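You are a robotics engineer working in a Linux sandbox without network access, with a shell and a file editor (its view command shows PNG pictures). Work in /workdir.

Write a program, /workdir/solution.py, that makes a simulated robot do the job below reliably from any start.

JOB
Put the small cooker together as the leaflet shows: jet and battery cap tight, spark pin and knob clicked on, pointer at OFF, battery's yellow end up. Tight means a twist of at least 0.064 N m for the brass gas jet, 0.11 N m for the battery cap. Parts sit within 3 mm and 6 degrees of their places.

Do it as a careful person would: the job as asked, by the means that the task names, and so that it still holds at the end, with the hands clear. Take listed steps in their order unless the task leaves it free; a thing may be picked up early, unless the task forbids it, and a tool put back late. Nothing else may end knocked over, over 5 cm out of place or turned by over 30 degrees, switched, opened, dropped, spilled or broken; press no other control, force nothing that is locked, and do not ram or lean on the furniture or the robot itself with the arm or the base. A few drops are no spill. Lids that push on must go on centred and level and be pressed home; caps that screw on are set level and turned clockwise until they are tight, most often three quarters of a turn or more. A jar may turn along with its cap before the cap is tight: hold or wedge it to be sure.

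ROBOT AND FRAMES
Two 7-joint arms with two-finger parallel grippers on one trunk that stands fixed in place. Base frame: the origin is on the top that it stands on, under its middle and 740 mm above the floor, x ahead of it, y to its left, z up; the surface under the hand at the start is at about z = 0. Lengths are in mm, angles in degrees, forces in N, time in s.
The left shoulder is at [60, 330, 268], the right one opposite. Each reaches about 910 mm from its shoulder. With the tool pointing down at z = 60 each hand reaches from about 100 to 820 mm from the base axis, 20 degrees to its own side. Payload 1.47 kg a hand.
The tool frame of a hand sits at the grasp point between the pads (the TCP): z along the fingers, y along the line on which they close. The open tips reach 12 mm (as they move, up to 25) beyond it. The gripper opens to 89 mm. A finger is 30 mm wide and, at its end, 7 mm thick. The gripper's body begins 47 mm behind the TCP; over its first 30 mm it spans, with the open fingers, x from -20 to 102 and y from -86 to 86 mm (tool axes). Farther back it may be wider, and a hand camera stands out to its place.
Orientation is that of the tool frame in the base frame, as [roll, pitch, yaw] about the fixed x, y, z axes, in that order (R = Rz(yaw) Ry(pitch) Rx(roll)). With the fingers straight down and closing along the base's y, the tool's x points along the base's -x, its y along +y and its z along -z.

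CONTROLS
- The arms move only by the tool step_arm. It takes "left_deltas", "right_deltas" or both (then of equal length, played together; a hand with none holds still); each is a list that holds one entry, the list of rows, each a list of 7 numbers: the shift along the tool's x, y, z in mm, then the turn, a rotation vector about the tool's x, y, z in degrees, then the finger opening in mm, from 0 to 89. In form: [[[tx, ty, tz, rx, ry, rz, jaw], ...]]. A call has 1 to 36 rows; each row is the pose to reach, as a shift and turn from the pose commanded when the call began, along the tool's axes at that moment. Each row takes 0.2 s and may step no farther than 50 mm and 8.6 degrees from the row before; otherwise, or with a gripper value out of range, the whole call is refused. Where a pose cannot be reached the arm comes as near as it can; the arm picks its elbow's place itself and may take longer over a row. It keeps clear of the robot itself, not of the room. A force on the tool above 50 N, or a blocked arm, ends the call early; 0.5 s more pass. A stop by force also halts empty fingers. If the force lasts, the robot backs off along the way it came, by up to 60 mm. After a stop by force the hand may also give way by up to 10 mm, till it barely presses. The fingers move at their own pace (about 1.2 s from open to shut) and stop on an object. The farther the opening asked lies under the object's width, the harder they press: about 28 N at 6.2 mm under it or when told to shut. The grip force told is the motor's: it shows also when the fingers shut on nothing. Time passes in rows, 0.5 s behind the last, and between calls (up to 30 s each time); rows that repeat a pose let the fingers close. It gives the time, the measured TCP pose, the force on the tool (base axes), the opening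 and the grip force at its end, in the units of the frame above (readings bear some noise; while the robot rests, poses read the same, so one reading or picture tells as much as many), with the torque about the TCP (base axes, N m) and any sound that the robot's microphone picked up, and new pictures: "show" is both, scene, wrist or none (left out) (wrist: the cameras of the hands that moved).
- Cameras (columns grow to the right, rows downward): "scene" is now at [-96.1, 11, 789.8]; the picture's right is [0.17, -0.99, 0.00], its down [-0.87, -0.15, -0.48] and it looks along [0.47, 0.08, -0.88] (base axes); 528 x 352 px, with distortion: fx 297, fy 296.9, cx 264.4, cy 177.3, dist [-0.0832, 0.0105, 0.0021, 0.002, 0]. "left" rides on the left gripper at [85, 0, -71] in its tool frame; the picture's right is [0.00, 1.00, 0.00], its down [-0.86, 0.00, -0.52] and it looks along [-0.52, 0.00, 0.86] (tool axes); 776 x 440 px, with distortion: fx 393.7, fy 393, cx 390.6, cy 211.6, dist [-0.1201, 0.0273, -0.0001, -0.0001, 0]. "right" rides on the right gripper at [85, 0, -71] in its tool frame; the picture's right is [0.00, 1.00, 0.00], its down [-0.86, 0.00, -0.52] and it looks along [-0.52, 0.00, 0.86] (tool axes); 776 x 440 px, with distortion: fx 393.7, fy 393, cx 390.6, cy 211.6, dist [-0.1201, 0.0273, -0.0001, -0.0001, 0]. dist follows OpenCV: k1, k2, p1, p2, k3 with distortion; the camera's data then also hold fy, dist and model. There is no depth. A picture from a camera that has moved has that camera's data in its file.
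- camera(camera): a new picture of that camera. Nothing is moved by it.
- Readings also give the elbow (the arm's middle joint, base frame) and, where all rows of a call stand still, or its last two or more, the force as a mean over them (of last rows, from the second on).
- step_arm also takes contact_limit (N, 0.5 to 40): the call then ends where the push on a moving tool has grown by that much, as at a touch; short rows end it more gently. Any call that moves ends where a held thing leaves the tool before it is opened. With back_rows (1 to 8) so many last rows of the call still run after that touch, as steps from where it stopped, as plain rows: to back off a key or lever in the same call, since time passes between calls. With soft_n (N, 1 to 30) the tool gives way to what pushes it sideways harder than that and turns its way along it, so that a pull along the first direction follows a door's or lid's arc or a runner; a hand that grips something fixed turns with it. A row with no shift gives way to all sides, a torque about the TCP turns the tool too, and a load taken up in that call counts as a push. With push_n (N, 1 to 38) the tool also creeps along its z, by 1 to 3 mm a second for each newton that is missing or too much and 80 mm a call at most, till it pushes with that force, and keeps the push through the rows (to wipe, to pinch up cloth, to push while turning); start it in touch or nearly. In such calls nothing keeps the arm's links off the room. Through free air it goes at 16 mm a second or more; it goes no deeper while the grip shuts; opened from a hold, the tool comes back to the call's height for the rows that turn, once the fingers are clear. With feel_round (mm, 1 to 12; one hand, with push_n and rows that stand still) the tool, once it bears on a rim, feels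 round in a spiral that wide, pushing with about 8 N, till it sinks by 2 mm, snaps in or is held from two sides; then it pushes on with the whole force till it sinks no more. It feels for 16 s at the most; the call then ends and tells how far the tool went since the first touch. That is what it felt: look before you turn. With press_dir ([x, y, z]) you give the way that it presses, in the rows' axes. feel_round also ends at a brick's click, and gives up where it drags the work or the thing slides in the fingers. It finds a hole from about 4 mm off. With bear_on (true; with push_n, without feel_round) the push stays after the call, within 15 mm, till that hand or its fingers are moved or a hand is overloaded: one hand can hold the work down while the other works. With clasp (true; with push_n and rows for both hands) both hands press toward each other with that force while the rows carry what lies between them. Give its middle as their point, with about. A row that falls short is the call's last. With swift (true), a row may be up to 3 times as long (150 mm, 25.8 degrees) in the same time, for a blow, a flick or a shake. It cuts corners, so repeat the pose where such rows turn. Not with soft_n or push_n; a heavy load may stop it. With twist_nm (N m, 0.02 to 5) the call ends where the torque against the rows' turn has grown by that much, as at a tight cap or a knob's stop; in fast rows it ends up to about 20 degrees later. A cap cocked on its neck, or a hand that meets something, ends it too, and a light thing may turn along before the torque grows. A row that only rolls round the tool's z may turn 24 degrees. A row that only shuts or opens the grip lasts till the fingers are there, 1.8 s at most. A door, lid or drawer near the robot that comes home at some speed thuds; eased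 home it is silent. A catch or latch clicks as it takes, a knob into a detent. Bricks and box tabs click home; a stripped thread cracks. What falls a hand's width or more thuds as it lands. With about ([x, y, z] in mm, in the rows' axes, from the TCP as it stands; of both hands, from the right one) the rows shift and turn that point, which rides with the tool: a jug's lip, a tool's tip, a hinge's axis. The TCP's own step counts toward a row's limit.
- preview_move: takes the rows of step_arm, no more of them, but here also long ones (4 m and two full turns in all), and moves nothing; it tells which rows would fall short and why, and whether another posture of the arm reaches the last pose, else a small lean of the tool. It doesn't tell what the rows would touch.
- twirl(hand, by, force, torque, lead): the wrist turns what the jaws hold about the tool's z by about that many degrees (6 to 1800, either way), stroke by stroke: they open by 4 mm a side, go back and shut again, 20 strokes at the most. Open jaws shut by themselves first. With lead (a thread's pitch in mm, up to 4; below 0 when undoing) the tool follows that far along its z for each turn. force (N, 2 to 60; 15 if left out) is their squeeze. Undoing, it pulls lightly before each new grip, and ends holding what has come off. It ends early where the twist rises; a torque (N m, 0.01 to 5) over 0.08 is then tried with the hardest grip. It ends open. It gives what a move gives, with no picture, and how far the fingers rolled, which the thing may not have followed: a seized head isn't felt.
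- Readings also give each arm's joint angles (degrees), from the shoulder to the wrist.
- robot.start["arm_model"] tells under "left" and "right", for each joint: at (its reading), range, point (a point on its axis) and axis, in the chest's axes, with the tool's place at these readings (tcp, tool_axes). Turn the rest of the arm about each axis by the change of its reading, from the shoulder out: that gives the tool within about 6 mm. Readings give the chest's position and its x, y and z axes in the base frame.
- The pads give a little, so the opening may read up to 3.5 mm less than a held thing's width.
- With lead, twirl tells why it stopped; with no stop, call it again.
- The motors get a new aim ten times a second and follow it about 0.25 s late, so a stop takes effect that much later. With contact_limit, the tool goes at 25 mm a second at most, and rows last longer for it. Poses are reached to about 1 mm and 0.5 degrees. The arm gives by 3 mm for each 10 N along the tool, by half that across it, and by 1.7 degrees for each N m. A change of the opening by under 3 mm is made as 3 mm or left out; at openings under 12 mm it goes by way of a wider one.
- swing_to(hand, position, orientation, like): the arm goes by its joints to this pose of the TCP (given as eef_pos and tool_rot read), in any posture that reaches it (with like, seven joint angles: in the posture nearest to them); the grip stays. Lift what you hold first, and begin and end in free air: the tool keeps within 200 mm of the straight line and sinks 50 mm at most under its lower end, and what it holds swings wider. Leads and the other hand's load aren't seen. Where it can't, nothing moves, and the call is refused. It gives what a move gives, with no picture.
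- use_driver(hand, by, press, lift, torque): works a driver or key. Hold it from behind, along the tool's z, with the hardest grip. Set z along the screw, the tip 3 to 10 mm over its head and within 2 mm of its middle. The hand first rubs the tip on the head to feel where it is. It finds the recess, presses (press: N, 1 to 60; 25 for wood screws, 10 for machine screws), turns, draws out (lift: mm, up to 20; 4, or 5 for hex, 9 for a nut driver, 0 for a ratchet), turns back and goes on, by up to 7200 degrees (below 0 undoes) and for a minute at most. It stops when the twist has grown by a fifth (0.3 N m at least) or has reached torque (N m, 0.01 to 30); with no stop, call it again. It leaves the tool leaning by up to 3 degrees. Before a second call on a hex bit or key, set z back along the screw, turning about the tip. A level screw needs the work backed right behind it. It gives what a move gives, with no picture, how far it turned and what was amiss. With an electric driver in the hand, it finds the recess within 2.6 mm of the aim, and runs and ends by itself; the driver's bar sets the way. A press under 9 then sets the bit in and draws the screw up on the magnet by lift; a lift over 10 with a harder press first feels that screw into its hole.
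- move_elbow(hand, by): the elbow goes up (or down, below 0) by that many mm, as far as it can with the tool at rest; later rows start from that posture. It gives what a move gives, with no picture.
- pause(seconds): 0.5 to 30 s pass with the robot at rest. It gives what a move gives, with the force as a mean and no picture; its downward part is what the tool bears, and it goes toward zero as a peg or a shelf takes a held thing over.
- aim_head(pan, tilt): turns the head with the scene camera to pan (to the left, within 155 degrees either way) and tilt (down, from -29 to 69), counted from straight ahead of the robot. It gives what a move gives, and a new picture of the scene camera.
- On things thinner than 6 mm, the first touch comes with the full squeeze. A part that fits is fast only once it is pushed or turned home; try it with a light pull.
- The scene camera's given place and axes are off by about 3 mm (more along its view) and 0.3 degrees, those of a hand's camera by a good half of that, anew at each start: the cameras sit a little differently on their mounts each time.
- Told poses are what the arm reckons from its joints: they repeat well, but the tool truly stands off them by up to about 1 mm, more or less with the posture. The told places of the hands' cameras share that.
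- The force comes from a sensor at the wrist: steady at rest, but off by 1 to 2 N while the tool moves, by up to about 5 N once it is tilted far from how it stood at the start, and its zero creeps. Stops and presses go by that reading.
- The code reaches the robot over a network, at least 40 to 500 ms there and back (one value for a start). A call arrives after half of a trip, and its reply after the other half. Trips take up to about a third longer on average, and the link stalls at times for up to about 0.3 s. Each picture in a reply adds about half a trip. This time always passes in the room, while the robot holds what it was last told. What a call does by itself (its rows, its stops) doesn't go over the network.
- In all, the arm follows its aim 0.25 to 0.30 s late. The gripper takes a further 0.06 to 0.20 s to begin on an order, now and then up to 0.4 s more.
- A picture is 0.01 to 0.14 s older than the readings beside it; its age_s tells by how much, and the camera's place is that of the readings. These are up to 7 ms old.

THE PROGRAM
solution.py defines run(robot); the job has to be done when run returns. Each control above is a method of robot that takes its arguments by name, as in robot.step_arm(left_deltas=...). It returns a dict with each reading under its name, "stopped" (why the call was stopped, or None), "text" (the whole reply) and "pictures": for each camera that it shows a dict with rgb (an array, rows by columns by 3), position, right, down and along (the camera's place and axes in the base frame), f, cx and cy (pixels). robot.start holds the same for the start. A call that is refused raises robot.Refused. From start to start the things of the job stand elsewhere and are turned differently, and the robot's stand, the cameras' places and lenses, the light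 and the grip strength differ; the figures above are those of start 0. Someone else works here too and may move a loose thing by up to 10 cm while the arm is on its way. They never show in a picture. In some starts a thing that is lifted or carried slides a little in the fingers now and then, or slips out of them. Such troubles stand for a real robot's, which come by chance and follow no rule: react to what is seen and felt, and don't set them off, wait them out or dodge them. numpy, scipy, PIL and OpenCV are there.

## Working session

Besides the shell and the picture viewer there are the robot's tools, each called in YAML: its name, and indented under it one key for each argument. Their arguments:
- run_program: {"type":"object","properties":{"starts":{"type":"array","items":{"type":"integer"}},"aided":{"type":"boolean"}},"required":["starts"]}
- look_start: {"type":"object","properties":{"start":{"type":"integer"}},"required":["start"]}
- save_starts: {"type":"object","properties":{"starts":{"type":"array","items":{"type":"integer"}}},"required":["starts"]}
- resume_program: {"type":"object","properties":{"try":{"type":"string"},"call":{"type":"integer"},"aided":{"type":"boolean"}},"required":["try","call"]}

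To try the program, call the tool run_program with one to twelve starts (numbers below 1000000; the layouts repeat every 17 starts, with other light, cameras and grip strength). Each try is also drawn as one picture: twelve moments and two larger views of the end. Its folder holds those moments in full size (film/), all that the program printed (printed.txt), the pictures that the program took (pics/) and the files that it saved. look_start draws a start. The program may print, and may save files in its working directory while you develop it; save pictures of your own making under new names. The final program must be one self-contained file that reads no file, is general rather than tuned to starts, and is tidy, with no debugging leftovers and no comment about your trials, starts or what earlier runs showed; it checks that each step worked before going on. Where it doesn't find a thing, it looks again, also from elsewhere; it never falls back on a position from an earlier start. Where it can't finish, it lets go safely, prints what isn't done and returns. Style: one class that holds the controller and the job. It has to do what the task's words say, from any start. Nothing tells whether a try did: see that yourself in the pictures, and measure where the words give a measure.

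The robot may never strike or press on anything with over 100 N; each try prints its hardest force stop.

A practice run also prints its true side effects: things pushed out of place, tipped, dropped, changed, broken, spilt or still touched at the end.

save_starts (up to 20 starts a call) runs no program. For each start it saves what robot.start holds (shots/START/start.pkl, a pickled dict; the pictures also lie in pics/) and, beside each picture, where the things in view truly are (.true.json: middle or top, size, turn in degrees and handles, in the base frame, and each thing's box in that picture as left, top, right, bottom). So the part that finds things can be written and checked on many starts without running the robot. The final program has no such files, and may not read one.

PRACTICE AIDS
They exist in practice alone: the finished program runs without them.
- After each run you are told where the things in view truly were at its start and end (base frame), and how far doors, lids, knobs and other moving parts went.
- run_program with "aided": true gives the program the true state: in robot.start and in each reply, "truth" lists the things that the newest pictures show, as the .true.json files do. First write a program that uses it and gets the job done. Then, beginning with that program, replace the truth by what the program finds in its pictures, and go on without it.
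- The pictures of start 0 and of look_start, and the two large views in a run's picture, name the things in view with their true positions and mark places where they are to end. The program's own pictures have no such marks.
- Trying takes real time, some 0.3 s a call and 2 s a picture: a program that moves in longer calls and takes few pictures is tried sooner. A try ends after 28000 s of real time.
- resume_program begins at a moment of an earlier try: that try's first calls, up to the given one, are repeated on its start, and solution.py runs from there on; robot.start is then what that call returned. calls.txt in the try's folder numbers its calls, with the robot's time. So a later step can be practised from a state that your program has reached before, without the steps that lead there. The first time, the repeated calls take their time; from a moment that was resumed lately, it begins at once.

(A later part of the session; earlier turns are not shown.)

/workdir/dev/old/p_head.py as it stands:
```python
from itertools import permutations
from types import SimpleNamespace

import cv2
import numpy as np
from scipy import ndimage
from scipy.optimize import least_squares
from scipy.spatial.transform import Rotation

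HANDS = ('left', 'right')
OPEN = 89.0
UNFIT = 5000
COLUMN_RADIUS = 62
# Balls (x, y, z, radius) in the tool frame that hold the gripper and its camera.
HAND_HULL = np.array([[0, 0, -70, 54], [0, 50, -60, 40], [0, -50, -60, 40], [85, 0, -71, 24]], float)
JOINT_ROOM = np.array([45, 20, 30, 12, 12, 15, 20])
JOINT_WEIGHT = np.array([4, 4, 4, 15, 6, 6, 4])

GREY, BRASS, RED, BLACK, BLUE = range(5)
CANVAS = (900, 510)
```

```bash
cd /workdir/dev; cat p_head.py p_parts.py
```

```text
from itertools import permutations
from types import SimpleNamespace

import cv2
import numpy as np
from numpy.linalg import inv
from scipy.spatial.transform import Rotation

HANDS = ('left', 'right')
OPEN = 89.0
UNFIT = 5000
COLUMN_RADIUS, SHOULDER_RADIUS, OTHER_ARM_RADIUS = 62, 80, 178
# Balls (x, y, z, radius) in the tool frame that hold the gripper and its camera.
HAND_HULL = np.array([[0, 0, -70, 54], [0, 50, -60, 40], [0, -50, -60, 40], [85, 0, -71, 24]], float)
JOINT_ROOM = np.array([45, 20, 30, 12, 12, 15, 20])
JOINT_WEIGHT = np.array([4, 4, 4, 15, 6, 6, 4])

GREY, BRASS, RED, BLACK, BLUE, MIRROR = range(6)
CANVAS = (900, 510)

# Heights of a tray's floor, of the cooker's deck, and of a part's foot while it is carried.
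TRAY_FLOOR, DECK, CARRY = 4, 70, 140
# Where a camera looks straight down from: first all over the table, then closer for what is still missing.
SURVEY = [(x, y, 420) for y, row in ((480, (220, 400)), (190, (400, 230)), (-380, (230, 400)), (-90, (400, 230))) for x in row]
CLOSE_LOOKS = [(x, y, 290) for y in range(-560, 700, 190) for x in (250, 420)]
DOWNWARD = np.array([[0, 1, 0], [1, 0, 0], [0, 0, -1]], float)




def jaws(width):
    """Both fingers and their links at an opening, in the tool frame."""
    tip = tip_reach(width)
    cuts = ((0, 0, 0), (0, 15, 7.5), (17, 15, 8.5), (17.5, 15, 13), (38, 15, 17), (50, 17, 27), (66, 17, 42), (66, 0, 0))
    return shape(*(loft([[(x, side * (width / 2 + y), tip - back) for x, y in ((-a, 0), (a, 0), (a, b), (-a, b))]
                         for back, a, b in cuts], BLACK, 50) for side in (1, -1)))


def hand_gap(tool, shut, opened, points):
    """How far the hand stays from points while it comes down to a pose and works between two openings."""
    x, y, z = carry(inv(tool), points).T
    tip, half = tip_reach(shut), opened / 2
    boxes = ((-15, 15, shut / 2, half + 8, tip), (-15, 15, shut / 2, half + 17, tip - 17),
             (-15, 15, shut / 2, half + 27, tip - 38), (-17, 17, shut / 2, half + 42, tip - 46), (-45, 105, -86, 86, -47))
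    return min(np.max([back - x, x - front, inner - np.abs(y), np.abs(y) - outer, z - end], axis=0).min()
               for back, front, inner, outer, end in boxes)


# ---------------------------------------------------------------- the cooker

# The body's frame has its origin under the middle of the well; OFF lies towards its y from the valve.
POST, VALVE, NECK = (0, 37.2), (140, -52), (140, 55)
CASE = rings([(9, 10), (9, 64.5), (6.6, DECK)], at=(45, 0), spread=(135.6, 95.6))
WELL_PIECES = (
    lathe([(47.8, 45), (47.8, 70), (46.4, 76), (44.8, 76), (44.8, 49.9), (10.1, 49.9), (9, 56.2), (0, 56.2), (0, 45)]),
    lathe([(0, 56.2), (3, 56.2), (3, 63.5), (2, 64.5), (0, 64.5)], BRASS, corners=16),
    lathe([(0, 50), (1.8, 50), (1.8, 61), (0, 61)], at=POST, corners=16))
VALVE_PIECES = (
    lathe([(0, 70), (8, 70), (8, 76.5), (6.4, 78), (0, 78)], at=VALVE, corners=24),
    lathe([(0, 78), (2.8, 78), (2.8, 89.2), (2, 90), (0, 90)], BRASS, at=VALVE, corners=16))
NECK_PIECE = lathe([(7.6, 70), (11.1, 70), (11.1, 76), (7.6, 76)], BLACK, at=NECK, corners=32)
CASE_PIECE = loft(np.concatenate([CASE, rings([(47.8, DECK), (47.8, 10)])]), GREY, 6, 0.03)
TRAY = shape(loft(rings([(15, 0), (15, 13.7), (14, 13.7), (14, TRAY_FLOOR)], corners=16, spread=(109.7, 134.7)), MIRROR, 4), period=180)
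PRONG = [(72.3, 10), (82.5, 10), (82.5, 49.8), (34.3, 49.8), (34.3, 41.9), (72.3, 33.7)]
SOCKETS = {'well': shape(*WELL_PIECES), 'valve': shape(*VALVE_PIECES), 'neck': shape(NECK_PIECE)}

# All things, standing on their feet, in the order in which they are looked for.
SHAPES = {
    'body': shape(*WELL_PIECES, *VALVE_PIECES, NECK_PIECE, CASE_PIECE, period=360),
    'tray': TRAY,
    'other tray': TRAY,
    'pot stand': shape(
        lathe([(71.9, 0), (79.7, 0), (79.7, 10), (71.9, 10)], BLACK, corners=72),
        *(plate(PRONG, 4.5, BLACK, yaw, (76, 45)) for yaw in (45, 135, 225, 315)), period=90),
    'drip ring': shape(
        lathe([(48.9, 0), (70.2, 0), (70.2, 11.5), (68.7, 11.5), (68.7, 1), (50.7, 1), (50.7, 11.5), (48.9, 11.5)], corners=72)),
    'collar': shape(lathe([(8.6, 0), (26, 0), (26, 8), (8.6, 8.3)], RED)),
    'flame ring': shape(
        lathe([(10.8, 0), (23, 0), (23, 7), (29, 7), (29, 14.9), (25.6, 17.9), (21, 19), (10.8, 19.1)], BRASS)),
    'burner cup': shape(
        lathe([(10.8, 0), (17, 0), (17, 29), (29.1, 29), (29.1, 41), (24.2, 41), (24.2, 34), (10.8, 34)])),
    'knob': shape(
        lathe([(0, 0), (18.9, 0), (18.8, 12), (0, 12)], BLACK),
        plate([(-18.5, 12), (18.5, 12), (18.3, 25), (17.4, 26.5), (-17.4, 26.5), (-18.3, 25)], 11.4, BLACK),
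        plate([(2.2, 26.5), (16.6, 26.5), (16.6, 27), (2.2, 27)], 3.1, GREY), period=360),
    'battery cap': shape(lathe([(0, 0), (16.8, 0), (16.8, 18.6), (16, 23.4), (13, 24.6), (0, 25)], BLACK)),
    'crown': shape(
        lathe([(0, 0), (10, 0), (10, 7), (18.8, 7), (19.25, 13.8), (18.8, 15.1), (17.5, 16), (15, 16.5), (0, 17.5)], BLACK)),
    'battery': shape(
        lathe([(0, 0), (6.9, 0), (6.9, 33.6), (0, 33.6)], BLUE, corners=24),
        lathe([(0, 33.6), (6.9, 33.6), (6.9, 48.4), (0, 48.4)], BRASS, corners=24),
        lathe([(0, 48.4), (2.65, 48.4), (2.65, 50), (0, 50)], corners=16)),
    'jet': shape(
        lathe([(0, 0), (7.35, 0), (7.35, 12), (0, 12)], BRASS, corners=6),
        lathe([(0, 12), (6.75, 12), (6.75, 15), (3, 19), (0, 19)], BRASS, corners=24), period=60),
    'spark pin': shape(
        lathe([(0, 0), (5.8, 0), (5.8, 31), (5.3, 32.6), (3, 36), (0, 36)], corners=24),
        lathe([(0, 36), (0.9, 36), (0.9, 43), (0, 43)], corners=16)),
}
DECK_SHAPE = shape(CASE_PIECE)
BATTERY_HOLDER = shape(lathe([(7.3, 0), (11.3, 0), (11.3, 14), (7.3, 14)], BLACK, corners=32))
TRAYS = ('tray', 'other tray')
# What parts may stand on: its name, its middle and half sizes, and its height.
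FLOORS = [(tray, (0, 0), (124, 149), TRAY_FLOOR) for tray in TRAYS] + [('body', (45, 0), (144, 104), DECK)]
LEAST_RATING = dict.fromkeys(SHAPES, 0.42) | {'body': 0.3, 'spark pin': 0.38, 'battery': 0.35, 'tray': 0.55, 'other tray': 0.55, 'crown': 0.58, 'battery cap': 0.55}
LOOKALIKES = (('knob', 'battery cap', 'crown'), ('battery', 'jet'))


def step(base, at, seated, entered, rim, width, tips, rolls=(0,), offsets=((0, 0), (7, 0), (-7, 0)), leans=(12, 22),
         play=9, yaw=0, period=0, click=0, lead=0, twist=0):
    """One step of the leaflet.

    The part goes onto base, at a point of the body, turned by yaw and any number of periods. Its foot is at the height
    seated when it is home, under entered once it has found its way, and at rim at most when it has missed. The fingers
    take it where it is width wide, with their tips that far above its foot, and stand open by play around it; the hand
    has one of the rolls against it, and one of the offsets or leans. It may need a force to click on, or have a thread.
    Its holds are its poses in the tool frame, each with a cost."""
    reach = tip_reach(width)
    tools = [(8 * abs(x), pose_of([x, y, tips + reach], upright(0))) for x, y in offsets]
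    tools += [(20 * lean, pose_of([-7, 0, tips - 1], upright(0) @ turn(1, -lean)) @ pose_of([-14, 0, -reach])) for lean in leans]
    holds = [(cost, inv(spun(way) @ tool)) for cost, tool in tools for way in rolls]
    return SimpleNamespace(base=base, seat=pose_of([*at, seated], turn(2, yaw)), seated=seated, entered=entered, rim=rim,
                           width=width, opening=width + play, holds=holds, period=period, click=click, lead=lead, twist=twist)


STEPS = {
    'jet': step('well', (0, 0), 57, 62.5, 65, 14.7, 3, [30], [(x, 0) for x in (0, 5, -5, 10, -10)], lead=1, twist=0.1),
    'spark pin': step('well', POST, 50, 56, 62, 11.9, 11, [0], [(-11.5, 0)], (), play=5.5, yaw=90, period=360, click=20),
    'burner cup': step('well', (0, 0), 50, 53, 77, 58, 29),
    'drip ring': step('well', (0, 0), 70, 73, 77, 4.5, 5, [0], [(0, 68), (0, -68)], ()),
    'flame ring': step('burner cup', (0, 0), 84, 86.4, 92, 57.5, 10),
    'crown': step('flame ring', (0, 0), 96, 99, 104, 37.6, 9),
    'collar': step('valve', VALVE, 70, 73.5, 91, 52, 2, play=8),
    'knob': step('valve', VALVE, 79.7, 85, 91, 12.1, 14.5, [0, 180], leans=(), yaw=90, period=360, click=22),
    'battery': step('neck', NECK, 40, 50, 77, 13.9, 38),
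    'battery cap': step('neck', NECK, 70, 77.5, 91, 32.5, 12, lead=2, twist=0.17),
    'pot stand': step('drip ring', (0, 0), 70, 75, 83, 4.6, 40, [45], [(45, 0), (-45, 0)], (), play=12, period=90),
}
FEEL_PATTERN = [np.zeros(3), *(1.1 * heading(np.arange(0, 360, 60))), *(2.3 * heading(np.arange(30, 390, 40)))]


def fallen(name, tilt, at):
    """A part that has fallen over by tilt, as a shape of its own with the part's pose in it and its holds.

    The fingers take it where its axis is at that height above its foot."""
    s, T = SHAPES[name], pose_of([0, 0, 0], turn(1, tilt))
    T[:3, 3] = -at_height(carry(T, s.middle), carry(T, s.points)[:, 2].min())
    lying, (x, _, z) = shape(placed_piece(s, T), period=360), carry(T, np.array([0, 0, at]))
    lying.part = T
    lying.holds = [(0, inv(pose_of([x, 0, max(2, z - 8) + tip_reach(STEPS[name].width)], upright(yaw)))) for yaw in (0, 180)]
    return lying


FALLEN = {name: fallen(name, tilt, at) for name, tilt, at in (
    ('jet', 90, 17.5), ('spark pin', 90, 20), ('burner cup', 67.5, 35), ('battery', 90, 28), ('battery cap', 90, 18))}
# Where in the body's frame a fallen part is stood up again, with the hand level beside the deck.
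DECK_EDGE = [pose_of([x, y, DECK], turn(2, yaw) @ turn(1, 5)) for x, y, yaws in (
    (-78, 83, (0, -45, -90)), (-78, -83, (0, 45, 90)), (85, 83, (-60, -90, -120)), (85, -83, (60, 90, 120)),
    (168, 0, (150, 180, 210))) for yaw in yaws]


def turns(place, period):
    """A place turned by each period, or by small steps for a round thing."""
    return [place @ spun(yaw) for yaw in np.arange(0, 360, period or 15)]


def drawn_back(tool, by):
    """A tool's pose so much higher: back along its fingers, or straight up if they point sideways."""
    return tool @ pose_of([0, 0, by / tool[2, 2]]) if tool[2, 2] < -0.8 else raised(tool, by)


def above(tool, hold):
    """A tool's pose drawn back so far that the part that it holds so can be carried."""
    return drawn_back(tool, max(70, CARRY - (tool @ hold)[2, 3]) + 60 * (1 + tool[2, 2]))
```

```bash
cd /workdir/dev; cat p_see.py; cat p_shape.py; cat lg; cat pv; cat ed.py
```

```text
# ---------------------------------------------------------------- pictures

def make_view(picture, hand, tool, mount, width):
    """A hand camera's picture without lens distortion, with its edge directions and kinds of paint."""
    f = picture['f']
    lens = np.array([[f, 0, picture['cx']], [0, picture.get('fy', f), picture['cy']], [0, 0, 1]])
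    ideal = np.array([[f, 0, CANVAS[0] / 2], [0, f, CANVAS[1] / 2], [0, 0, 1]])
    bend = np.array(picture.get('dist', np.zeros(5)))
    source = cv2.initUndistortRectifyMap(lens, bend, None, ideal, CANVAS, cv2.CV_32FC2)[0]
    rgb = cv2.remap(picture['rgb'].astype(np.float32), source, None, cv2.INTER_CUBIC, borderMode=cv2.BORDER_REPLICATE)
    rgb = np.maximum(rgb, 0)
    inside = np.all((source > 3) & (source < np.array(picture['rgb'].shape[1::-1]) - 4), axis=-1)
    tone = cv2.GaussianBlur(np.sqrt(rgb + 25) * 16, (0, 0), 0.8)
    gx, gy = (cv2.Sobel(tone, cv2.CV_32F, *order, scale=0.125) for order in ((1, 0), (0, 1)))
    xx, xy, yy = ((a * b).sum(-1) for a, b in ((gx, gx), (gx, gy), (gy, gy)))
    faint = max(9.0, 6 * np.median((xx + yy)[inside]))
    edges = np.stack([xx - yy, 2 * xy], -1) * (inside / (xx + yy + faint))[..., None]
    view = SimpleNamespace(hand=hand, tool=tool, camera=tool @ mount, covers=[(jaws(width), tool)], focal=f,
                           tone=tone, edges=edges.astype(np.float32), inside=inside)
    covered = np.zeros(inside.shape, np.uint8)
    for quad in project(view, carry(tool, view.covers[0][0].quads))[0]:
        cv2.fillConvexPoly(covered, quad.astype(np.int32), 1)
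    view.free = inside & (cv2.dilate(covered, np.ones((13, 13), np.uint8)) == 0)
    view.paints = paints_of(cv2.GaussianBlur(rgb, (0, 0), 0.7), inside, inside & (covered > 0))
    return view


def told_camera(picture):
    axes = Rotation.from_matrix(np.array([picture[key] for key in ('right', 'down', 'along')]).T)
    return pose_of(picture['position'], axes.as_matrix())


def paints_of(rgb, inside, fingers):
    """The kind of paint at each pixel; the colour cast comes from pale areas, the black level from the fingers."""
    light = rgb.mean(-1) + 1
    pale = inside & (light >= np.median(light[inside])) & (np.ptp(rgb, axis=-1) < 0.3 * light)
    if pale.any():
        rgb = rgb / np.median(rgb[pale] / light[pale, None], axis=0)
    red, yellow = np.moveaxis(-np.diff(rgb, axis=-1), -1, 0) / (3 * light + 30)
    dark = light < 2.2 * np.median(light[fingers])
    kinds = [yellow < -0.07, yellow > np.maximum(0.09, red), red > 0.1, dark]
    return np.select(kinds, [BLUE, BRASS, RED, BLACK], GREY).astype(np.uint8)


def project(view, points):
    """Pixels of points, and the points in the camera's frame."""
    c = (points - view.camera[:3, 3]) @ view.camera[:3, :3]
    return c[..., :2] * (view.focal / np.maximum(c[..., 2:], 1)) + np.array(CANVAS) / 2, c


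def sample(image, pixels):
    """Picture values at a table of pixels."""
    return cv2.remap(image, pixels.astype(np.float32), None, cv2.INTER_LINEAR)


def lookup(image, pixels):
    """Picture values at the nearest pixels."""
    x, y = np.moveaxis(np.clip(pixels + 0.5, 0, np.array(CANVAS) - 1).astype(int), -1, 0)
    return image[y, x]


def hidden(eye, points, things):
    """Which points the placed shapes hide from an eye."""
    covered = np.zeros(len(points), bool)
    for s, T in things:
        rays, middle = (points - eye) @ T[:3, :3], (carry(T, s.middle) - eye) @ T[:3, :3]
        near = np.flatnonzero(~covered & (norm(np.cross(unit(rays), middle)) < s.radius))
        if len(near):
            corners = s.quads - s.middle + middle
            depth = np.sum(corners[:, 0] * s.normals, axis=1)
            corners, rays = corners[depth < 0], rays[near].astype(np.float32)
            fence = np.cross(corners, np.roll(corners, -1, 1))
            fence *= np.sign(np.sum(fence.sum(1) * corners[:, 0], axis=1))[:, None, None]
            behind = rays @ s.normals[depth < 0].T.astype(np.float32) < depth[depth < 0] - 0.35
            for k in range(4):
                behind &= rays @ fence[:, k].T.astype(np.float32) >= 0
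            covered[near] = behind.any(axis=1)
    return covered


def outline(view, s, T, others=(), most=500):
    """The edges of a placed shape that show in a view: points, the picture's directions across them, pixel lengths."""
    eye = view.camera[:3, 3]
    facing = np.einsum('nkj,nj->nk', s.sides, (eye - T[:3, 3]) @ T[:3, :3] - s.points) > 0
    index = np.flatnonzero((facing[:, 0] != facing[:, 1]) | s.crease & facing[:, 0])
    stride = max(1, len(index) / most)
    index = index[np.arange(0, len(index) - 0.5, stride).astype(int)]
    index = index[~hidden(eye, carry(T, s.points[index]), [(s, T), *others])]
    points = carry(T, s.points[index])
    along = project(view, points + 0.1 * s.tangents[index] @ T[:3, :3].T)[0] - project(view, points)[0]
    return points, along[:, ::-1] * [1, -1] / (norm(along)[:, None] + 1e-9), norm(along) * 10 * s.lengths[index] * stride, s.trust[index]


def doubled(across):
    """Directions as vectors of twice their angle, so that opposite ones agree."""
    return np.stack([across[..., 0] ** 2 - across[..., 1] ** 2, 2 * across[..., 0] * across[..., 1]], -1)


def nearest_edges(view, pixels, across, reach):
    """Offsets from pixels to the edges that the picture shows beside them, and how sure each is."""
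    steps = np.arange(-reach - 1, reach + 1.1, 0.5)
    line = pixels[:, None] + steps[:, None] * across[:, None]
    slope = norm(sample(view.tone, line + 0.5 * across[:, None]) - sample(view.tone, line - 0.5 * across[:, None]))
    clear = np.maximum(0, np.sum(sample(view.edges, line) * doubled(across)[:, None], axis=-1))[:, 1:-1]
    before, here, after = slope[:, :-2], slope[:, 1:-1], slope[:, 2:]
    worth = ((here >= before) & (here > after)) * clear * np.sqrt(here) * np.exp(-(steps[1:-1] / reach) ** 2 * 1.5)
    best = np.arange(len(pixels)), worth.argmax(axis=1)
    shift = 0.25 * (after - before)[best] / np.maximum((2 * here - before - after)[best], 1e-6)
    return steps[1:-1][best[1]] + np.clip(shift, -0.25, 0.25), clear[best] * (worth[best] > 0)


def matches(view, s, T, others, reach):
    """The outline's points in a view, each with its direction, length, offset to an edge and sureness."""
    points, across, length, trust = outline(view, s, T, [*view.covers, *others])
    pixels = project(view, points)[0]
    keep = lookup(view.inside, pixels)
    found = nearest_edges(view, pixels[keep], across[keep], reach) if keep.any() else (length[keep], length[keep])
    return points[keep], across[keep], (length * trust)[keep], *found


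def nudge(shift):
    """The placement for a small shift and rotation vector."""
    return pose_of(shift[:3], Rotation.from_rotvec(shift[3:]).as_matrix())


def fit(s, T, views, loose, others=(), reaches=(6, 4, 2.5, 1.5, 1.5), frame=np.eye(3), mount=(1e-3, 1e-3)):
    """Draws a placed shape onto the edges of views; loose and mount are the expected errors in mm and degrees.

    Gives the placement and the correction of the cameras' mount that goes with it."""
    spread = np.r_[loose[:3], np.radians(loose[3:]), [mount[0]] * 3, [np.radians(mount[1])] * 3, [0.25] * 3 * len(views)]
    x = np.zeros(len(spread))

    def placed():
        return pose_of(T[:3, 3], frame) @ nudge(x[:6]) @ pose_of(np.zeros(3), frame.T @ T[:3, :3])

    for reach in reaches:
        rows, offsets, weights, P = [], [], [], placed()
        for k, view in enumerate(views):
            view = SimpleNamespace(**vars(view))
            view.camera = pose_of(-x[12 + 3 * k:15 + 3 * k]) @ view.camera @ nudge(x[6:12])
            points, across, length, offset, sure = matches(view, s, P, others, reach)
            c = project(view, points)[1]
            near = np.c_[across, -np.sum(across * c[:, :2], axis=1) / c[:, 2]] * view.focal / c[:, 2:]
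            far = near @ view.camera[:3, :3].T
            row = np.zeros((len(c), len(x)))
            row[:, :12] = np.c_[far @ frame, np.cross(points - P[:3, 3], far) @ frame, -near, np.cross(near, c)]
            row[:, 12 + 3 * k:15 + 3 * k] = far
            rows.append(row)
            offsets.append(offset)
            weights.append(sure ** 2 * np.minimum(length, 8) / 12)
        rows, offsets, weights, step = np.vstack(rows), np.concatenate(offsets), np.concatenate(weights), 0 * x
        for scale in np.array([1.0, 0.6, 0.4, 0.3, 0.3]) * reach:
            w = weights / (scale ** 2 + (offsets - rows @ step) ** 2)
            step = np.linalg.solve(rows.T * w @ rows + np.diag(spread ** -2), rows.T @ (w * offsets) - x / spread ** 2)
        x += step
    return placed(), nudge(x[6:12])


def agreement(s, T, views, others=()):
    """The share of a placed shape's outline that lies on edges, and how many pixels of it show."""
    good = shown = 0
    for view in views:
        _, _, length, offset, sure = matches(view, s, T, others, 2)
        good, shown = good + length @ (sure * (np.abs(offset) < 1.5)), shown + length.sum()
    return good / (shown + 10), shown


def skin(view, s, T, others=(), most=150):
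    """Points spread over the faces of a placed shape that show in a view, and their paints."""
    eye, count = view.camera[:3, 3], np.arange(most) + 0.5
    facing = np.sum(unit((eye - T[:3, 3]) @ T[:3, :3] - s.quads[:, 0]) * s.normals, axis=1)
    share = np.cumsum(s.areas * np.maximum(0, facing - 0.15))
    index = np.searchsorted(share, count / most * share[-1])
    u, v = 0.2 + 0.6 * (count * [[0.755], [0.570]] % 1)
    points = carry(T, np.einsum('kn,nkj->nj', [(1 - u) * (1 - v), u * (1 - v), u * v, (1 - u) * v], s.quads[index]))
    keep = (s.paints[index] != MIRROR) & ~hidden(eye, points, [(s, T), *others])
    return points[keep], s.paints[index][keep]


def rating(s, T, views, others=()):
    """How well views bear out a placed shape, by its edges and by each of its paints: from 0 to 1."""
    right, count = np.zeros(5), np.zeros(5)
    for view in views:
        points, paints = skin(view, s, T, [*view.covers, *others])
        pixels = project(view, points)[0]
        free = lookup(view.free, pixels)
        right += np.bincount(paints, free & (lookup(view.paints, pixels) == paints), 5)
        count += np.bincount(paints, free, 5)
    weight = np.minimum(count / 5, 1)
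    painted = (weight @ (right / np.maximum(count, 1)) + 0.01) / (weight.sum() + 0.01)
    return agreement(s, T, views, others)[0] * np.sqrt(painted)


def glance(view, image, points, shifts):
    """Picture values at points, for each of many shifts of them."""
    c, moved = project(view, points)[1].astype(np.float32), (shifts @ view.camera[:3, :3]).astype(np.float32)
    x, y, z = (moved[:, k, None] + c[:, k] for k in range(3))
    z = np.maximum(z, 1) / np.float32(view.focal)
    return cv2.remap(image, x / z + CANVAS[0] // 2, y / z + CANVAS[1] // 2, cv2.INTER_NEAREST)


def scan(s, views, spots, placings, step):
    """Rough scores of a shape, for each placing shifted to each spot of a grid with that step."""
    on_edge, length_seen, painted, skin_seen = np.zeros((4, len(placings), len(spots)))
    tiles = np.round(spots / max(110, 2 * s.radius) * [1, 1, 4]) @ [1, 100, 10000]
    for view in views:
        pixels, c = project(view, spots)
        seen = np.all(np.abs(pixels / CANVAS - 0.5) < 0.55, axis=1) & (c[:, 2] > 40)
        if not seen.any():
            continue
        blur = 0.4 * step * view.focal / np.median(c[seen, 2])
        edges = np.dstack([cv2.GaussianBlur(view.edges * view.free[..., None], (0, 0), blur), view.free])
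        paints = (view.paints + 1) * view.free
        for tile in np.unique(tiles[seen]):
            index = np.flatnonzero(seen & (tiles == tile))
            middle = spots[index].mean(0)
            for k, placing in enumerate(placings):
                T = pose_of(middle) @ placing
                points, across, length, _ = outline(view, s, T, most=70)
                found = glance(view, edges, points, spots[index] - middle)
                on_edge[k, index] += np.tensordot(found[..., :2], doubled(across) * length[:, None])
                length_seen[k, index] += found[..., 2] @ length
                points, wanted = skin(view, s, T, most=24)
                if len(points):
                    found = glance(view, paints, points, spots[index] - middle)
                    painted[k, index] += np.sum(found == wanted + 1, axis=1)
                    skin_seen[k, index] += np.sum(found > 0, axis=1)
    return on_edge / (length_seen + 0.2 * length_seen.max() + 1) * (0.2 + painted / (skin_seen + 1))


def grid(low, high, step):
    """Points that cover a rectangle of the table."""
    x, y = np.meshgrid(*(np.arange(a, b + step / 2, step) for a, b in zip(low[:2], high[:2])))
    return np.stack([x, y, 0 * x], -1).reshape(-1, 3).astype(float)


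NEARBY = grid((-7.5, -7.5), (7.5, 7.5), 1.5)


def peaks(scores, spots, count, apart):
    """The best placing and spot of a scan, then the next best ones that lie apart."""
    best = scores.max(0)
    for _ in range(count):
        k = best.argmax()
        if best[k] <= 0:
            return
        yield scores[:, k].argmax(), spots[k]
        best = np.where(norm(spots - spots[k]) < apart, 0, best)


def search(s, views, spots, step, others=(), count=3):
    """Likely placements of a standing shape among the spots of a grid, each with its rating, the best first."""
    rough, found = [spun(yaw) for yaw in s.core.yaws], []
    for k, spot in peaks(scan(s.core, views, spots, rough, step), spots, count, 4 * step):
        closer = [rough[k] @ spun(yaw) for yaw in (np.arange(-3, 4) * 15 * step / s.radius if s.core.period else [0])]
        around = spot + grid((-step, -step), (step, step), step / 3)
        for k, spot in peaks(scan(s.core, views, around, closer, step / 3), around, 1, step):
            T = pose_of(spot) @ closer[k]
            if s.core is not s:
                T = T @ spun(s.yaws[scan(s, views, spot[None], [spun(yaw) for yaw in s.yaws], s.step).argmax()])
            found.append(level_or_leaning(s, refine(s, T, views, others, step / 2 if s.core is s else s.step), views, others))
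    return sorted(found, key=lambda f: -f[0])


def level_or_leaning(s, T, views, others):
    """A level placement with its rating, or one that leans on a thing beside it where that suits the views clearly better."""
    rate = rating(s, T, views, others)
    gaps = [norm((carry(P, each.points) - T[:3, 3])[:, :2]).min() for each, P in others]
    if 15 < s.radius < 100 and rate > 0.15 and min(gaps, default=np.inf) < s.radius:
        leaning = refine(s, T, views, others, 3, rise=4, tilt=8)
        better = rating(s, leaning, views, others)
        if tilt_of(leaning) > 1.5 and better > rate + 0.06:
            return better, leaning
    return rate, T


def refine(s, T, views, others, off, rise=1.0, tilt=0.01):
    """Fits a shape that may be off by so many mm sideways and upwards, and by so many degrees of tilt."""
    reach = off * max(view.focal / norm(view.camera[:3, 3] - carry(T, s.middle)) for view in views)
    loose = [off, off, rise, tilt, tilt, np.degrees(off / s.radius) if s.period else 0.01]
    return fit(s, T, views, loose, others, np.maximum(1.5, reach * np.array([1.3, 0.8, 0.5, 0.25, 0])))[0]


def in_fingers(s, held, view):
    """The placement of a shape that was gripped so in the tool frame, unless a view shows clearly that it has slid."""
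    tool, view = view.tool, SimpleNamespace(**vars(view) | {'inside': view.free})
    pivot = pose_of([held[0, 3], 0, 15])
    placings = [pose_of([0, 0, 0], tool[:3, :3]) @ pivot @ pose_of([0, 0, 0], turn(1, lean)) @ inv(pivot) @ held for lean in range(-18, 19, 3)]
    spots = carry(tool, grid((-1, -3), (1, 12), 1)[:, [0, 2, 1]])
    kept = fit(s, tool @ held, [view], [0.4, 0.2, 0.05, 0.01, 0.01, 0.01], frame=tool[:3, :3], reaches=(2.5, 1.5))[0]
    slid = [kept] + [pose_of(spot) @ placings[k] for k, spot in peaks(scan(s, [view], spots, placings, 1), spots, 3, 3)]
    guesses = [kept] + [fit(s, T, [view], [0.4, 0.2, 0.8, 0.5, 1.5, 0.5], frame=tool[:3, :3], reaches=(5, 3, 2, 1.5))[0] for T in slid]
    share, shown = np.array([agreement(s, T, [view]) for T in guesses]).T
    aside = np.array([abs((inv(tool) @ T @ inv(held) @ pivot - pivot)[0, 3]) for T in guesses])
    scores = share * np.minimum(1, shown / shown[0]) - 0.04 * aside
    view.dbg = scores; DBG.append((view.dbg, [inv(tool) @ T for T in guesses]))
    return guesses[np.argmax(scores + 0.15 * (np.arange(len(guesses)) == 0))]
DBG = []


def wipe(views, s, T):
    """Takes the edges of a placed shape out of views, so that nothing else is found on them."""
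    for view in views:
        spared = np.ones(view.inside.shape, np.uint8)
        pixels, c = project(view, outline(view, s, T, most=1500)[0])
        for (x, y), depth in zip(np.clip(pixels, -99, 9999).astype(int), c[:, 2]):
            cv2.circle(spared, (x, y), int(2 + 2.2 * view.focal / max(depth, 100)), 0, -1)
        view.edges = view.edges * spared[..., None]


def table_end(views, ys):
    """The first of these y at which a long edge runs along the table, or at which the views end."""
    line = np.stack(np.broadcast_arrays(np.arange(60.0, 460, 5), ys[:, None], 0), -1)
    good = seen = 0
    for view in views:
        pixels = project(view, line)[0]
        across = unit(project(view, line + [1, 0, 0])[0] - pixels)[..., ::-1] * [1, -1]
        free = lookup(view.free, pixels)
        good = good + np.sum(sample(view.edges, pixels) * doubled(across) * free[..., None], axis=(1, 2))
        seen = seen + free.sum(1)
    return ys[np.argmax(np.r_[((good > 0.3 * seen) | (seen < 20))[:-1], True])]

# ---------------------------------------------------------------- shapes

def pose_of(p, R=None):
    """A rigid placement as a 4 x 4 matrix."""
    T = np.eye(4)
    T[:3, 3], T[:3, :3] = p, np.eye(3) if R is None else R
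    return T


def spun(yaw):
    return pose_of([0, 0, 0], turn(2, yaw))


def raised(T, by):
    return pose_of([0, 0, by]) @ T


def tilt_of(T):
    return np.degrees(np.arccos(np.clip(T[2, 2], -1, 1)))


def carry(T, points):
    return points @ T[:3, :3].T + T[:3, 3]


def loft(hoops, paint, spacing=3.0, trust=1.0):
    """A closed surface through rings of points, with sample points along its edges and the trust that they earn."""
    a = np.asarray(hoops, float)
    b, d = np.roll(a, -1, 1), np.roll(a, -1, 0)
    c = np.roll(b, -1, 0)
    normal = np.cross(c - a, d - b)
    normal *= np.sign(np.sum(normal * (a - a.mean((0, 1)))))
    area = norm(normal) / 2
    normal /= 2 * area[..., None] + 1e-9
    start, run = np.stack([a, a]).reshape(-1, 3), np.stack([b - a, d - a]).reshape(-1, 3)
    sides = np.stack([np.stack([normal, np.roll(normal, 1, axis)], -2) for axis in (0, 1)]).reshape(-1, 2, 3)
    count = np.ceil(norm(run) / spacing - 1e-6).astype(int) * np.all(norm(sides) > 0.5, axis=1)
    edge = np.repeat(np.arange(len(count)), count)
    share = (np.arange(len(edge)) - np.repeat(count.cumsum() - count, count) + 0.5) / count[edge]
    faces = area > 1e-3
    return dict(quads=np.stack([a, b, c, d], -2)[faces], normals=normal[faces], areas=area[faces],
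                paints=np.full(faces.sum(), paint), points=start[edge] + run[edge] * share[:, None],
                tangents=unit(run[edge]), sides=sides[edge], lengths=norm(run[edge]) / count[edge],
                trust=np.full(len(edge), trust))


def rings(profile, at=(0, 0), corners=48, spread=(0, 0)):
    """Rings from (radius, height) pairs; spread draws their quarters apart into rounded rectangles."""
    r, z = np.array(profile, float).T[..., None, None]
    way = heading((np.arange(corners) + 0.5) * 360 / corners)
    return np.sign(way) * [*spread, 0] + [*at, 0] + r * way / np.cos(np.pi / corners) + z * [0, 0, 1]


def lathe(profile, paint=GREY, **placing):
    return loft(rings(profile, **placing), paint)


def plate(outline, thickness, paint, yaw=0, hub=None):
    """An upright plate from (x, z) pairs, all of which can be seen from its hub."""
    x, z = np.array(outline, float).T
    face = np.stack([x, 0 * x, z], -1)
    middle = 0 * face + (face.mean(0) if hub is None else [hub[0], 0, hub[1]])
    half = np.array([0, thickness / 2, 0])
    return loft(np.array([middle - half, face - half, face + half, middle + half]) @ turn(2, yaw).T, paint)


def shape(*pieces, period=0):
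    """One shape from pieces. Unless it is round, period is the turn after which it looks the same."""
    s = SimpleNamespace(**{key: np.concatenate([piece[key] for piece in pieces]) for key in pieces[0]})
    s.crease = np.sum(s.sides[:, 0] * s.sides[:, 1], axis=1) < 0.88
    s.middle = (s.points.min(0) + s.points.max(0)) / 2
    s.radius, s.height = norm(s.points - s.middle).max(), s.points[:, 2].max()
    s.period, s.step = period, np.clip(s.radius / 22, 2.5, 9)
    s.yaws = np.arange(0, period or 1, 75 * s.step / s.radius)
    s.core = shape(pieces[0]) if period and len(pieces) > 1 else s
    return s


def placed_piece(s, T):
    """A placed shape as a piece of another."""
    piece = {key: getattr(s, key) for key in ('areas', 'paints', 'lengths', 'trust')}
    piece |= {key: getattr(s, key) @ T[:3, :3].T for key in ('normals', 'tangents', 'sides')}
    return piece | {key: carry(T, getattr(s, key)) for key in ('quads', 'points')}
#!/bin/bash
f=/workdir/runs/$(printf %03d $((10#$1)))_start$2/log.txt
awk -v s="STEP $3 call" '/^STEP/{p=index($0,s)==1} p' $f | { if [ -z "$5" ]; then grep -v "^   #.*[^P] *$\|see body.*True\|  seat" ; else cat; fi; } | sed 's/ommanded pose now lies.*got//; s/truetilt/tt/; s/  */ /g; s/yaw-\?0\.0 //g; s/tilt0\.0 //; s/tilt0 //; s/.contact_limit.: /cl/; s/step_ //; s/\[ /[/g; s/ it found no way.*//' | cut -c1-150 | head -${4:-40}
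#!/usr/bin/env python3
# pv RUN cols scale n...
import sys; sys.path.insert(0,'/workdir/dev')
from lab import *
run=os.path.basename(glob.glob(R0+sys.argv[1]+'*')[0]); ims=[]
for n in sys.argv[4:]:
    v=got(run,int(n)); im=cv2.resize(v.raw[:,:,::-1],None,fx=float(sys.argv[3]),fy=float(sys.argv[3]),interpolation=cv2.INTER_AREA); cv2.putText(im,v.name,(4,14),0,0.5,(0,0,255),1); ims.append(im)
sheet(ims,int(sys.argv[2]))
def sub(f, *pairs):
    s = open('/workdir/dev/' + f).read()
    for a, b in zip(pairs[::2], pairs[1::2]):
        assert s.count(a) == 1, (s.count(a), a)
        s = s.replace(a, b)
    open('/workdir/dev/' + f, 'w').write(s)
def between(f, a, b, new):
    s = open('/workdir/dev/' + f).read()
    i = s.index(a); j = s.index(b, i) if b else len(s)
    open('/workdir/dev/' + f, 'w').write(s[:i] + new + s[j:])
```

```bash
cd /workdir/dev; cat p_kin.py; ls /workdir/runs | tail -30; nproc; free -g
```

```text
# ---------------------------------------------------------------- geometry

def turn(axis, degrees):
    """Rotation matrices about axis 0, 1 or 2, for one angle or an array of them."""
    a = np.radians(np.asarray(degrees, float))
    i, j = (axis + 1) % 3, (axis + 2) % 3
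    m = np.zeros(a.shape + (3, 3))
    m[..., axis, axis] = 1
    m[..., i, i] = m[..., j, j] = np.cos(a)
    m[..., j, i], m[..., i, j] = np.sin(a), -np.sin(a)
    return m


def upright(yaw):
    """Tool pointing down, its camera looking towards the compass direction yaw."""
    return turn(2, yaw) @ np.diag([-1.0, 1.0, -1.0])


def norm(v):
    return np.linalg.norm(v, axis=-1)


def unit(v):
    return v / norm(v)[..., None]


def wrap(degrees, period=360):
    return (degrees + period / 2) % period - period / 2


def bearing(v):
    return np.degrees(np.arctan2(v[..., 1], v[..., 0]))


def heading(degrees):
    return turn(2, degrees)[..., 0]


def at_height(p, z):
    return np.array([p[0], p[1], z], float)


def tip_reach(width):
    """How far the finger tips stand beyond the TCP at an opening."""
    return np.sqrt(55.0 ** 2 - (width / 2 - 9) ** 2) - 30


# ---------------------------------------------------------------- arm kinematics

def arm_model(start, hand):
    """Link vectors of an arm with all joints at zero, where its axes run z, y, z, y, z, y, z."""
    m = start['arm_model'][hand]
    origin, chest = np.array(start['chest position']), np.array(start['chest axes']).T
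    R, t, points, axes = chest, origin, [], []
    for point, axis, angle in zip(np.array(m['point']), unit(np.array(m['axis'])), m['at']):
        points.append(R @ point + t)
        axes.append(R @ axis)
        back = Rotation.from_rotvec(-axis * angle, degrees=True).as_matrix()
        t, R = t + R @ (point - back @ point), R @ back
    flat = np.array([1, 0, 1])
    return SimpleNamespace(
        sign=np.sign(np.sum(axes, axis=1)), limits=np.array(m['range']), shoulder=points[0],
        upper=(points[3] - points[0]) * flat, fore=(points[4] - points[3]) * flat,
        hand=(R @ m['tcp'] + t - points[4]) * flat, tool=R @ np.array(m['tool_axes']).T)


def forward(arm, q):
    """TCP, tool axes, elbow and wrist for one posture or an array of them."""
    q = np.moveaxis(q * arm.sign, -1, 0)
    R3 = turn(2, q[0]) @ turn(1, q[1]) @ turn(2, q[2])
    R4 = R3 @ turn(1, q[3])
    R6 = R4 @ turn(2, q[4]) @ turn(1, q[5])
    elbow = arm.shoulder + R3 @ arm.upper
    wrist = elbow + R4 @ arm.fore
    return wrist + R6 @ arm.hand, R6 @ turn(2, q[6]) @ arm.tool, elbow, wrist


def postures(arm, tool):
    """The postures within the joint limits that reach a pose, sampled over the last joint."""
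    q7 = np.arange(-171.0, 172, 3)
    R6 = tool[:3, :3] @ arm.tool.T @ turn(2, -q7)
    span = tool[:3, 3] - R6 @ arm.hand - arm.shoulder
    u, a, b = unit(span), norm(arm.upper), norm(arm.fore)
    found = []
    with np.errstate(invalid='ignore', divide='ignore'):
        q4 = np.degrees(np.arccos((norm(span) ** 2 - a * a - b * b) / (2 * a * b)))
        q4 += bearing(arm.upper[::-2]) - bearing(arm.fore[::-2])
        lean = bearing((arm.upper + turn(1, q4) @ arm.fore)[:, ::-2])
        along = np.sum(u * R6[:, :, 1], axis=1)
        across = R6[:, :, 1] - along[:, None] * u
        c = (-along / np.tan(np.radians(q4 - lean)) / norm(across))[:, None]
        for elbow_side in (1, -1):
            v = c * unit(across) + elbow_side * np.sqrt(1 - c * c) * np.cross(u, unit(across))
            R3 = np.stack([v, np.cross(u, v), u], -1) @ turn(1, -lean)
            M = (R3 @ turn(1, q4)).transpose(0, 2, 1) @ R6
            q5, q6 = np.arctan2(-M[:, 0, 1], M[:, 1, 1]), np.arctan2(-M[:, 2, 0], M[:, 2, 2])
            for s in (1, -1):
                q1, q3 = np.arctan2(s * R3[:, 1, 2], s * R3[:, 0, 2]), np.arctan2(s * R3[:, 2, 1], -s * R3[:, 2, 0])
                q = np.degrees([q1, s * np.arccos(R3[:, 2, 2]), q3, np.radians(q4), q5, q6, np.radians(q7)])
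                found.append(q.T * arm.sign)
        q = np.vstack(found)
        return q[np.all((q > arm.limits[:, 0] + 3) & (q < arm.limits[:, 1] - 3), axis=1)]



def change(a, b):
    """Cost of going from one posture to others; changing over the wrist tips what the hand holds."""
    return 0.3 * np.abs(b - a).max(-1) + 120 * (np.round(a[..., 4] / 180) != np.round(b[..., 4] / 180))
033_start10
033_start11
033_start12
033_start2
033_start3
033_start4
033_start6
033_start7
033_start8
033_start9
034_start1
034_start10
034_start11
034_start13
034_start14
034_start15
034_start16
034_start17
034_start22
034_start3
034_start6
034_start8
035_start12
035_start14
035_start15
035_start2
035_start4
035_start5
035_start7
035_start9
2
               total        used        free      shared  buff/cache   available
Mem:               3           0           3           0           0           3
Swap:              0           0           0
```

```bash
cd /workdir/dev; grep -n "STEP\|FAILED\|TOPPLE\|STOP" /workdir/runs/035_start15/log.txt | cut -c1-200 | head -50; echo; ./lg 35 15 "spark pin" 60
```

```text
98:STEP jet call 77 real 242
112:  TOPPLE jet
142:   #105 t204 r step_ [ 293.5 -369.9   43.1] yaw90 tilt0 F [ 0.1 -0.1  1.1] Tz0.00 w0.0 {'contact_limit': 3} STOP ommanded pose now lies on the row's line, as far along as the tool got   
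143:   #106 t206 r step_ [ 307.9 -354.4   42.9] yaw90 tilt0 F [ 0.2 -0.1  0.1] Tz0.00 w0.0 {'push_n': 3} STOP s are from after the stop); the commanded pose is now the measured one   
166:   #119 t233 r step_ [ 296.7 -369.2   43. ] yaw90 tilt0 F [-0.2  0.1  0.7] Tz0.00 w0.0 {'contact_limit': 3} STOP ommanded pose now lies on the row's line, as far along as the tool got   
224:   #163 t298 r step_ [416.7 -70.  118.1] yaw-85 tilt85 F [ 0.1  0.  -0.2] Tz0.02 w16.7 {'contact_limit': 3} STOP earm on something outside); the commanded pose is now the measured one   
259:   #187 t333 l step_ [334.1  30.5  87.9] yaw3 tilt0 F [ 0.2 -0.3  0.3] Tz0.03 w15.0 {'contact_limit': 2.5} STOP ommanded pose now lies on the row's line, as far along as the tool got   
264:   #191 t438 l twirl [334.1  30.3  83.1] yaw-168 tilt0 F [ 0.  -0.5  0.6] Tz0.02 w24.1 {'by': 360, 'lead': 1, 'torque': 0.08000000000000002, 'force': 22} STOP the twist at the wrist rose to the to
274:STEP spark pin call 199 real 723
318:  FAILED the spark pin would not go into its place
319:STEP burner cup call 210 real 752
334:  TOPPLE burner cup
386:   #258 t558 l step_ [414.5 123.2 112.2] yaw48 tilt63 F [ 0.1 -0.7  0.6] Tz-0.05 w57.5 {'contact_limit': 3} STOP ommanded pose now lies on the row's line, as far along as the tool got   
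418:   #279 t590 l step_ [334.1  30.2 100.6] yaw-12 tilt0 F [ 0.1 -0.3  0.2] Tz0.02 w58.1 {'contact_limit': 2.5} STOP ommanded pose now lies on the row's line, as far along as the tool got   
426:STEP drip ring call 284 real 954
427:STEP flame ring call 284 real 954
428:STEP crown call 284 real 954
429:STEP collar call 284 real 954
430:STEP knob call 284 real 954
431:STEP battery call 284 real 954
446:  TOPPLE battery
464:   #307 t633 r step_ [ 491.6 -368.3   42. ] yaw-30 tilt0 F [0.3 0.  0.5] Tz0.00 w0.0 {'contact_limit': 3} STOP ommanded pose now lies on the row's line, as far along as the tool got   
475:   #315 t649 r step_ [ 486. -347.   42.] yaw-45 tilt0 F [0.4 0.1 0.3] Tz0.00 w0.0 {'contact_limit': 3} STOP ommanded pose now lies on the row's line, as far along as the tool got   
486:   #323 t665 r step_ [ 486.1 -324.    41.9] yaw-45 tilt0 F [0.  0.3 1. ] Tz0.00 w0.0 {'contact_limit': 3} STOP ommanded pose now lies on the row's line, as far along as the tool got   
497:   #331 t681 r step_ [ 486.7 -348.    41.8] yaw-45 tilt0 F [0.  0.2 0.7] Tz0.01 w0.0 {'contact_limit': 3} STOP ommanded pose now lies on the row's line, as far along as the tool got   
508:   #339 t697 r step_ [ 487.1 -325.5   42. ] yaw-30 tilt0 F [ 0.3 -0.1  0.6] Tz0.00 w0.0 {'contact_limit': 3} STOP ommanded pose now lies on the row's line, as far along as the tool got   
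552:   #375 t754 r step_ [417.5 -65.6 100.4] yaw-88 tilt85 F [0.9 0.2 1. ] Tz0.09 w13.6 {'contact_limit': 3} STOP ommanded pose now lies on the row's line, as far along as the tool got   
584:   #396 t786 l step_ [197.4 -31.1 139.2] yaw123 tilt0 F [ 0.  -0.2  0.2] Tz0.03 w13.9 {'contact_limit': 2.5} STOP ommanded pose now lies on the row's line, as far along as the tool got   
590:   #402 t794 l step_ [198.5 -30.6 139.2] yaw123 tilt0 F [ 0.1 -0.4  0.4] Tz0.02 w13.9 {'contact_limit': 2.5} STOP ommanded pose now lies on the row's line, as far along as the tool got   
596:   #408 t802 l step_ [197.9 -30.  139. ] yaw123 tilt0 F [0.3 0.  0.3] Tz0.03 w13.9 {'contact_limit': 2.5} STOP ommanded pose now lies on the row's line, as far along as the tool got   
602:   #414 t810 l step_ [196.6 -29.4 138.3] yaw123 tilt0 F [-0.1  0.1 -0.2] Tz0.02 w13.9 {'contact_limit': 2.5} STOP ommanded pose now lies on the row's line, as far along as the tool got   
607:   #419 t819 l step_ [196.3 -30.5 118.9] yaw123 tilt0 F [ 0.2  0.8 -0.5] Tz0.02 w13.9 {'contact_limit': 2.5} STOP ommanded pose now lies on the row's line, as far along as the tool got   
612:   #424 t825 l step_ [196.7 -30.9 115.2] yaw122 tilt0 F [-1.1  3.2  1.4] Tz0.03 w13.9 {'contact_limit': 2.5} STOP ommanded pose now lies on the row's line, as far along as the tool got   
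618:   #430 t832 l step_ [197.1 -31.  115.3] yaw123 tilt0 F [-0.5  1.3  0.2] Tz0.02 w13.9 {'contact_limit': 2.5} STOP ommanded pose now lies on the row's line, as far along as the tool got   
624:   #436 t840 l step_ [198.  -30.1 116.5] yaw122 tilt1 F [-0.7 -0.6 -0.2] Tz0.03 w13.6 {'contact_limit': 2.5} STOP ommanded pose now lies on the row's line, as far along as the tool got   
630:   #441 t847 l step_ [198.  -30.  113.4] yaw122 tilt1 F [-1.2 -0.4 -0.5] Tz0.03 w13.6 {'contact_limit': 3} STOP ommanded pose now lies on the row's line, as far along as the tool got   
637:STEP battery cap call 446 real 1364
652:  TOPPLE battery cap
655:   #458 t877 r step_ [ 241.2 -354.7   71.5] yaw-180 tilt13 F [ 0.4  0.  -0.2] Tz0.00 w32.6  STOP earm on something outside); the commanded pose is now the measured one   
661:   #464 t886 r step_ [ 253.5 -355.2  126.3] yaw180 tilt12 F [ 0.4 -0.1  0.2] Tz0.00 w42.2  STOP earm on something outside); the commanded pose is now the measured one   
693:   #483 t917 r step_ [193.3 -29.3 112. ] yaw-164 tilt12 F [ 0.1 -0.2  0.4] Tz0.00 w32.6 {'contact_limit': 2.5} STOP ommanded pose now lies on the row's line, as far along as the tool got   
698:   #487 t988 r twirl [195.5 -28.7 107.9] yaw-153 tilt1 F [ 0.1  0.  -0.1] Tz-0.01 w49.0 {'by': 360, 'lead': 2, 'torque': 0.136, 'force': 22} STOP the twist at the wrist rose to the torque asked fo
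709:STEP pot stand call 496 real 1575

STEP spark pin call 199 real 723
 plan spark pin m 0.8 to [335.9 -6.8 50.1] right [-11.5 0. 35.9] lean 0 cost 368 0.1s
 see spark pin 0.12 False [210.3 -181.1 0. ] yaw-0.1 tilt6.7 err [-175.5 182. -4. ] tt 0 [203]
 see spark pin 0.29 False [176. -69.8 70.1] yaw-1.9 err [-212. 292.2 66.1] tt 0 [203]
 see spark pin 0.27 False [160.2 -51.4 70.2] yaw91.1 err [-227.8 310.6 66.2] tt 0 [203]
 see spark pin 0.25 False [160.4 -62.6 70.1] yaw-88.8 err [-227.6 299.4 66.1] tt 0 [203]
 see spark pin 0.14 False [160.4 -67.1 70.2] err [-227.6 294.9 66.2] tt 0 [203]
 see spark pin 0.08 False [227.2 -151.4 4. ] err [-160.8 210.6 -0. ] tt 0 [203]
 see spark pin 0.02 False [275.4 -161.9 4. ] err [-112.6 200.1 -0. ] tt 0 [203]
 grip spark pin False
 see spark pin 0.41 True [-21.8 -326.7 0.3] err [-409.8 35.3 -3.7] tt 0 [207, 210]
 plan spark pin m 0.8 to [335.9 -6.8 50.1] None 0.1s
 plan spark pin m 0.8 to [300. -300. 4.] None 0.1s
 plan spark pin m 0.3 to [335.9 -6.8 50.1] None 0.1s
 plan spark pin m 0.3 to [300. -300. 4.] None 0.1s
 plan spark pin m 0.3 to [335.9 -6.8 50.1] None 0.1s
 plan spark pin m 0.3 to [300. -300. 4.] None 0.1s
 plan spark pin m 0.3 to [335.9 -6.8 50.1] None 0.1s
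 plan spark pin m 0.3 to [300. -300. 4.] None 0.1s
 plan spark pin m 0.3 to [335.9 -6.8 50.1] None 0.1s
 plan spark pin m 0.3 to [300. -300. 4.] None 0.1s
 plan spark pin m 0.3 to [335.9 -6.8 50.1] None 0.1s
 plan spark pin m 0.3 to [300. -300. 4.] None 0.1s
 plan spark pin m 0.3 to [335.9 -6.8 50.1] None 0.1s
 plan spark pin m 0.3 to [300. -300. 4.] None 0.1s
 plan spark pin m 0.3 to [335.9 -6.8 50.1] None 0.1s
 plan spark pin m 0.3 to [300. -300. 4.] None 0.1s
 plan spark pin m 0.3 to [335.9 -6.8 50.1] None 0.1s
 plan spark pin m 0.3 to [300. -300. 4.] None 0.1s
 plan spark pin m 0.3 to [335.9 -6.8 50.1] None 0.1s
 plan spark pin m 0.3 to [300. -300. 4.] None 0.1s
 plan spark pin m 0.3 to [335.9 -6.8 50.1] None 0.1s
 plan spark pin m 0.3 to [300. -300. 4.] None 0.1s
 FAILED the spark pin would not go into its place
```

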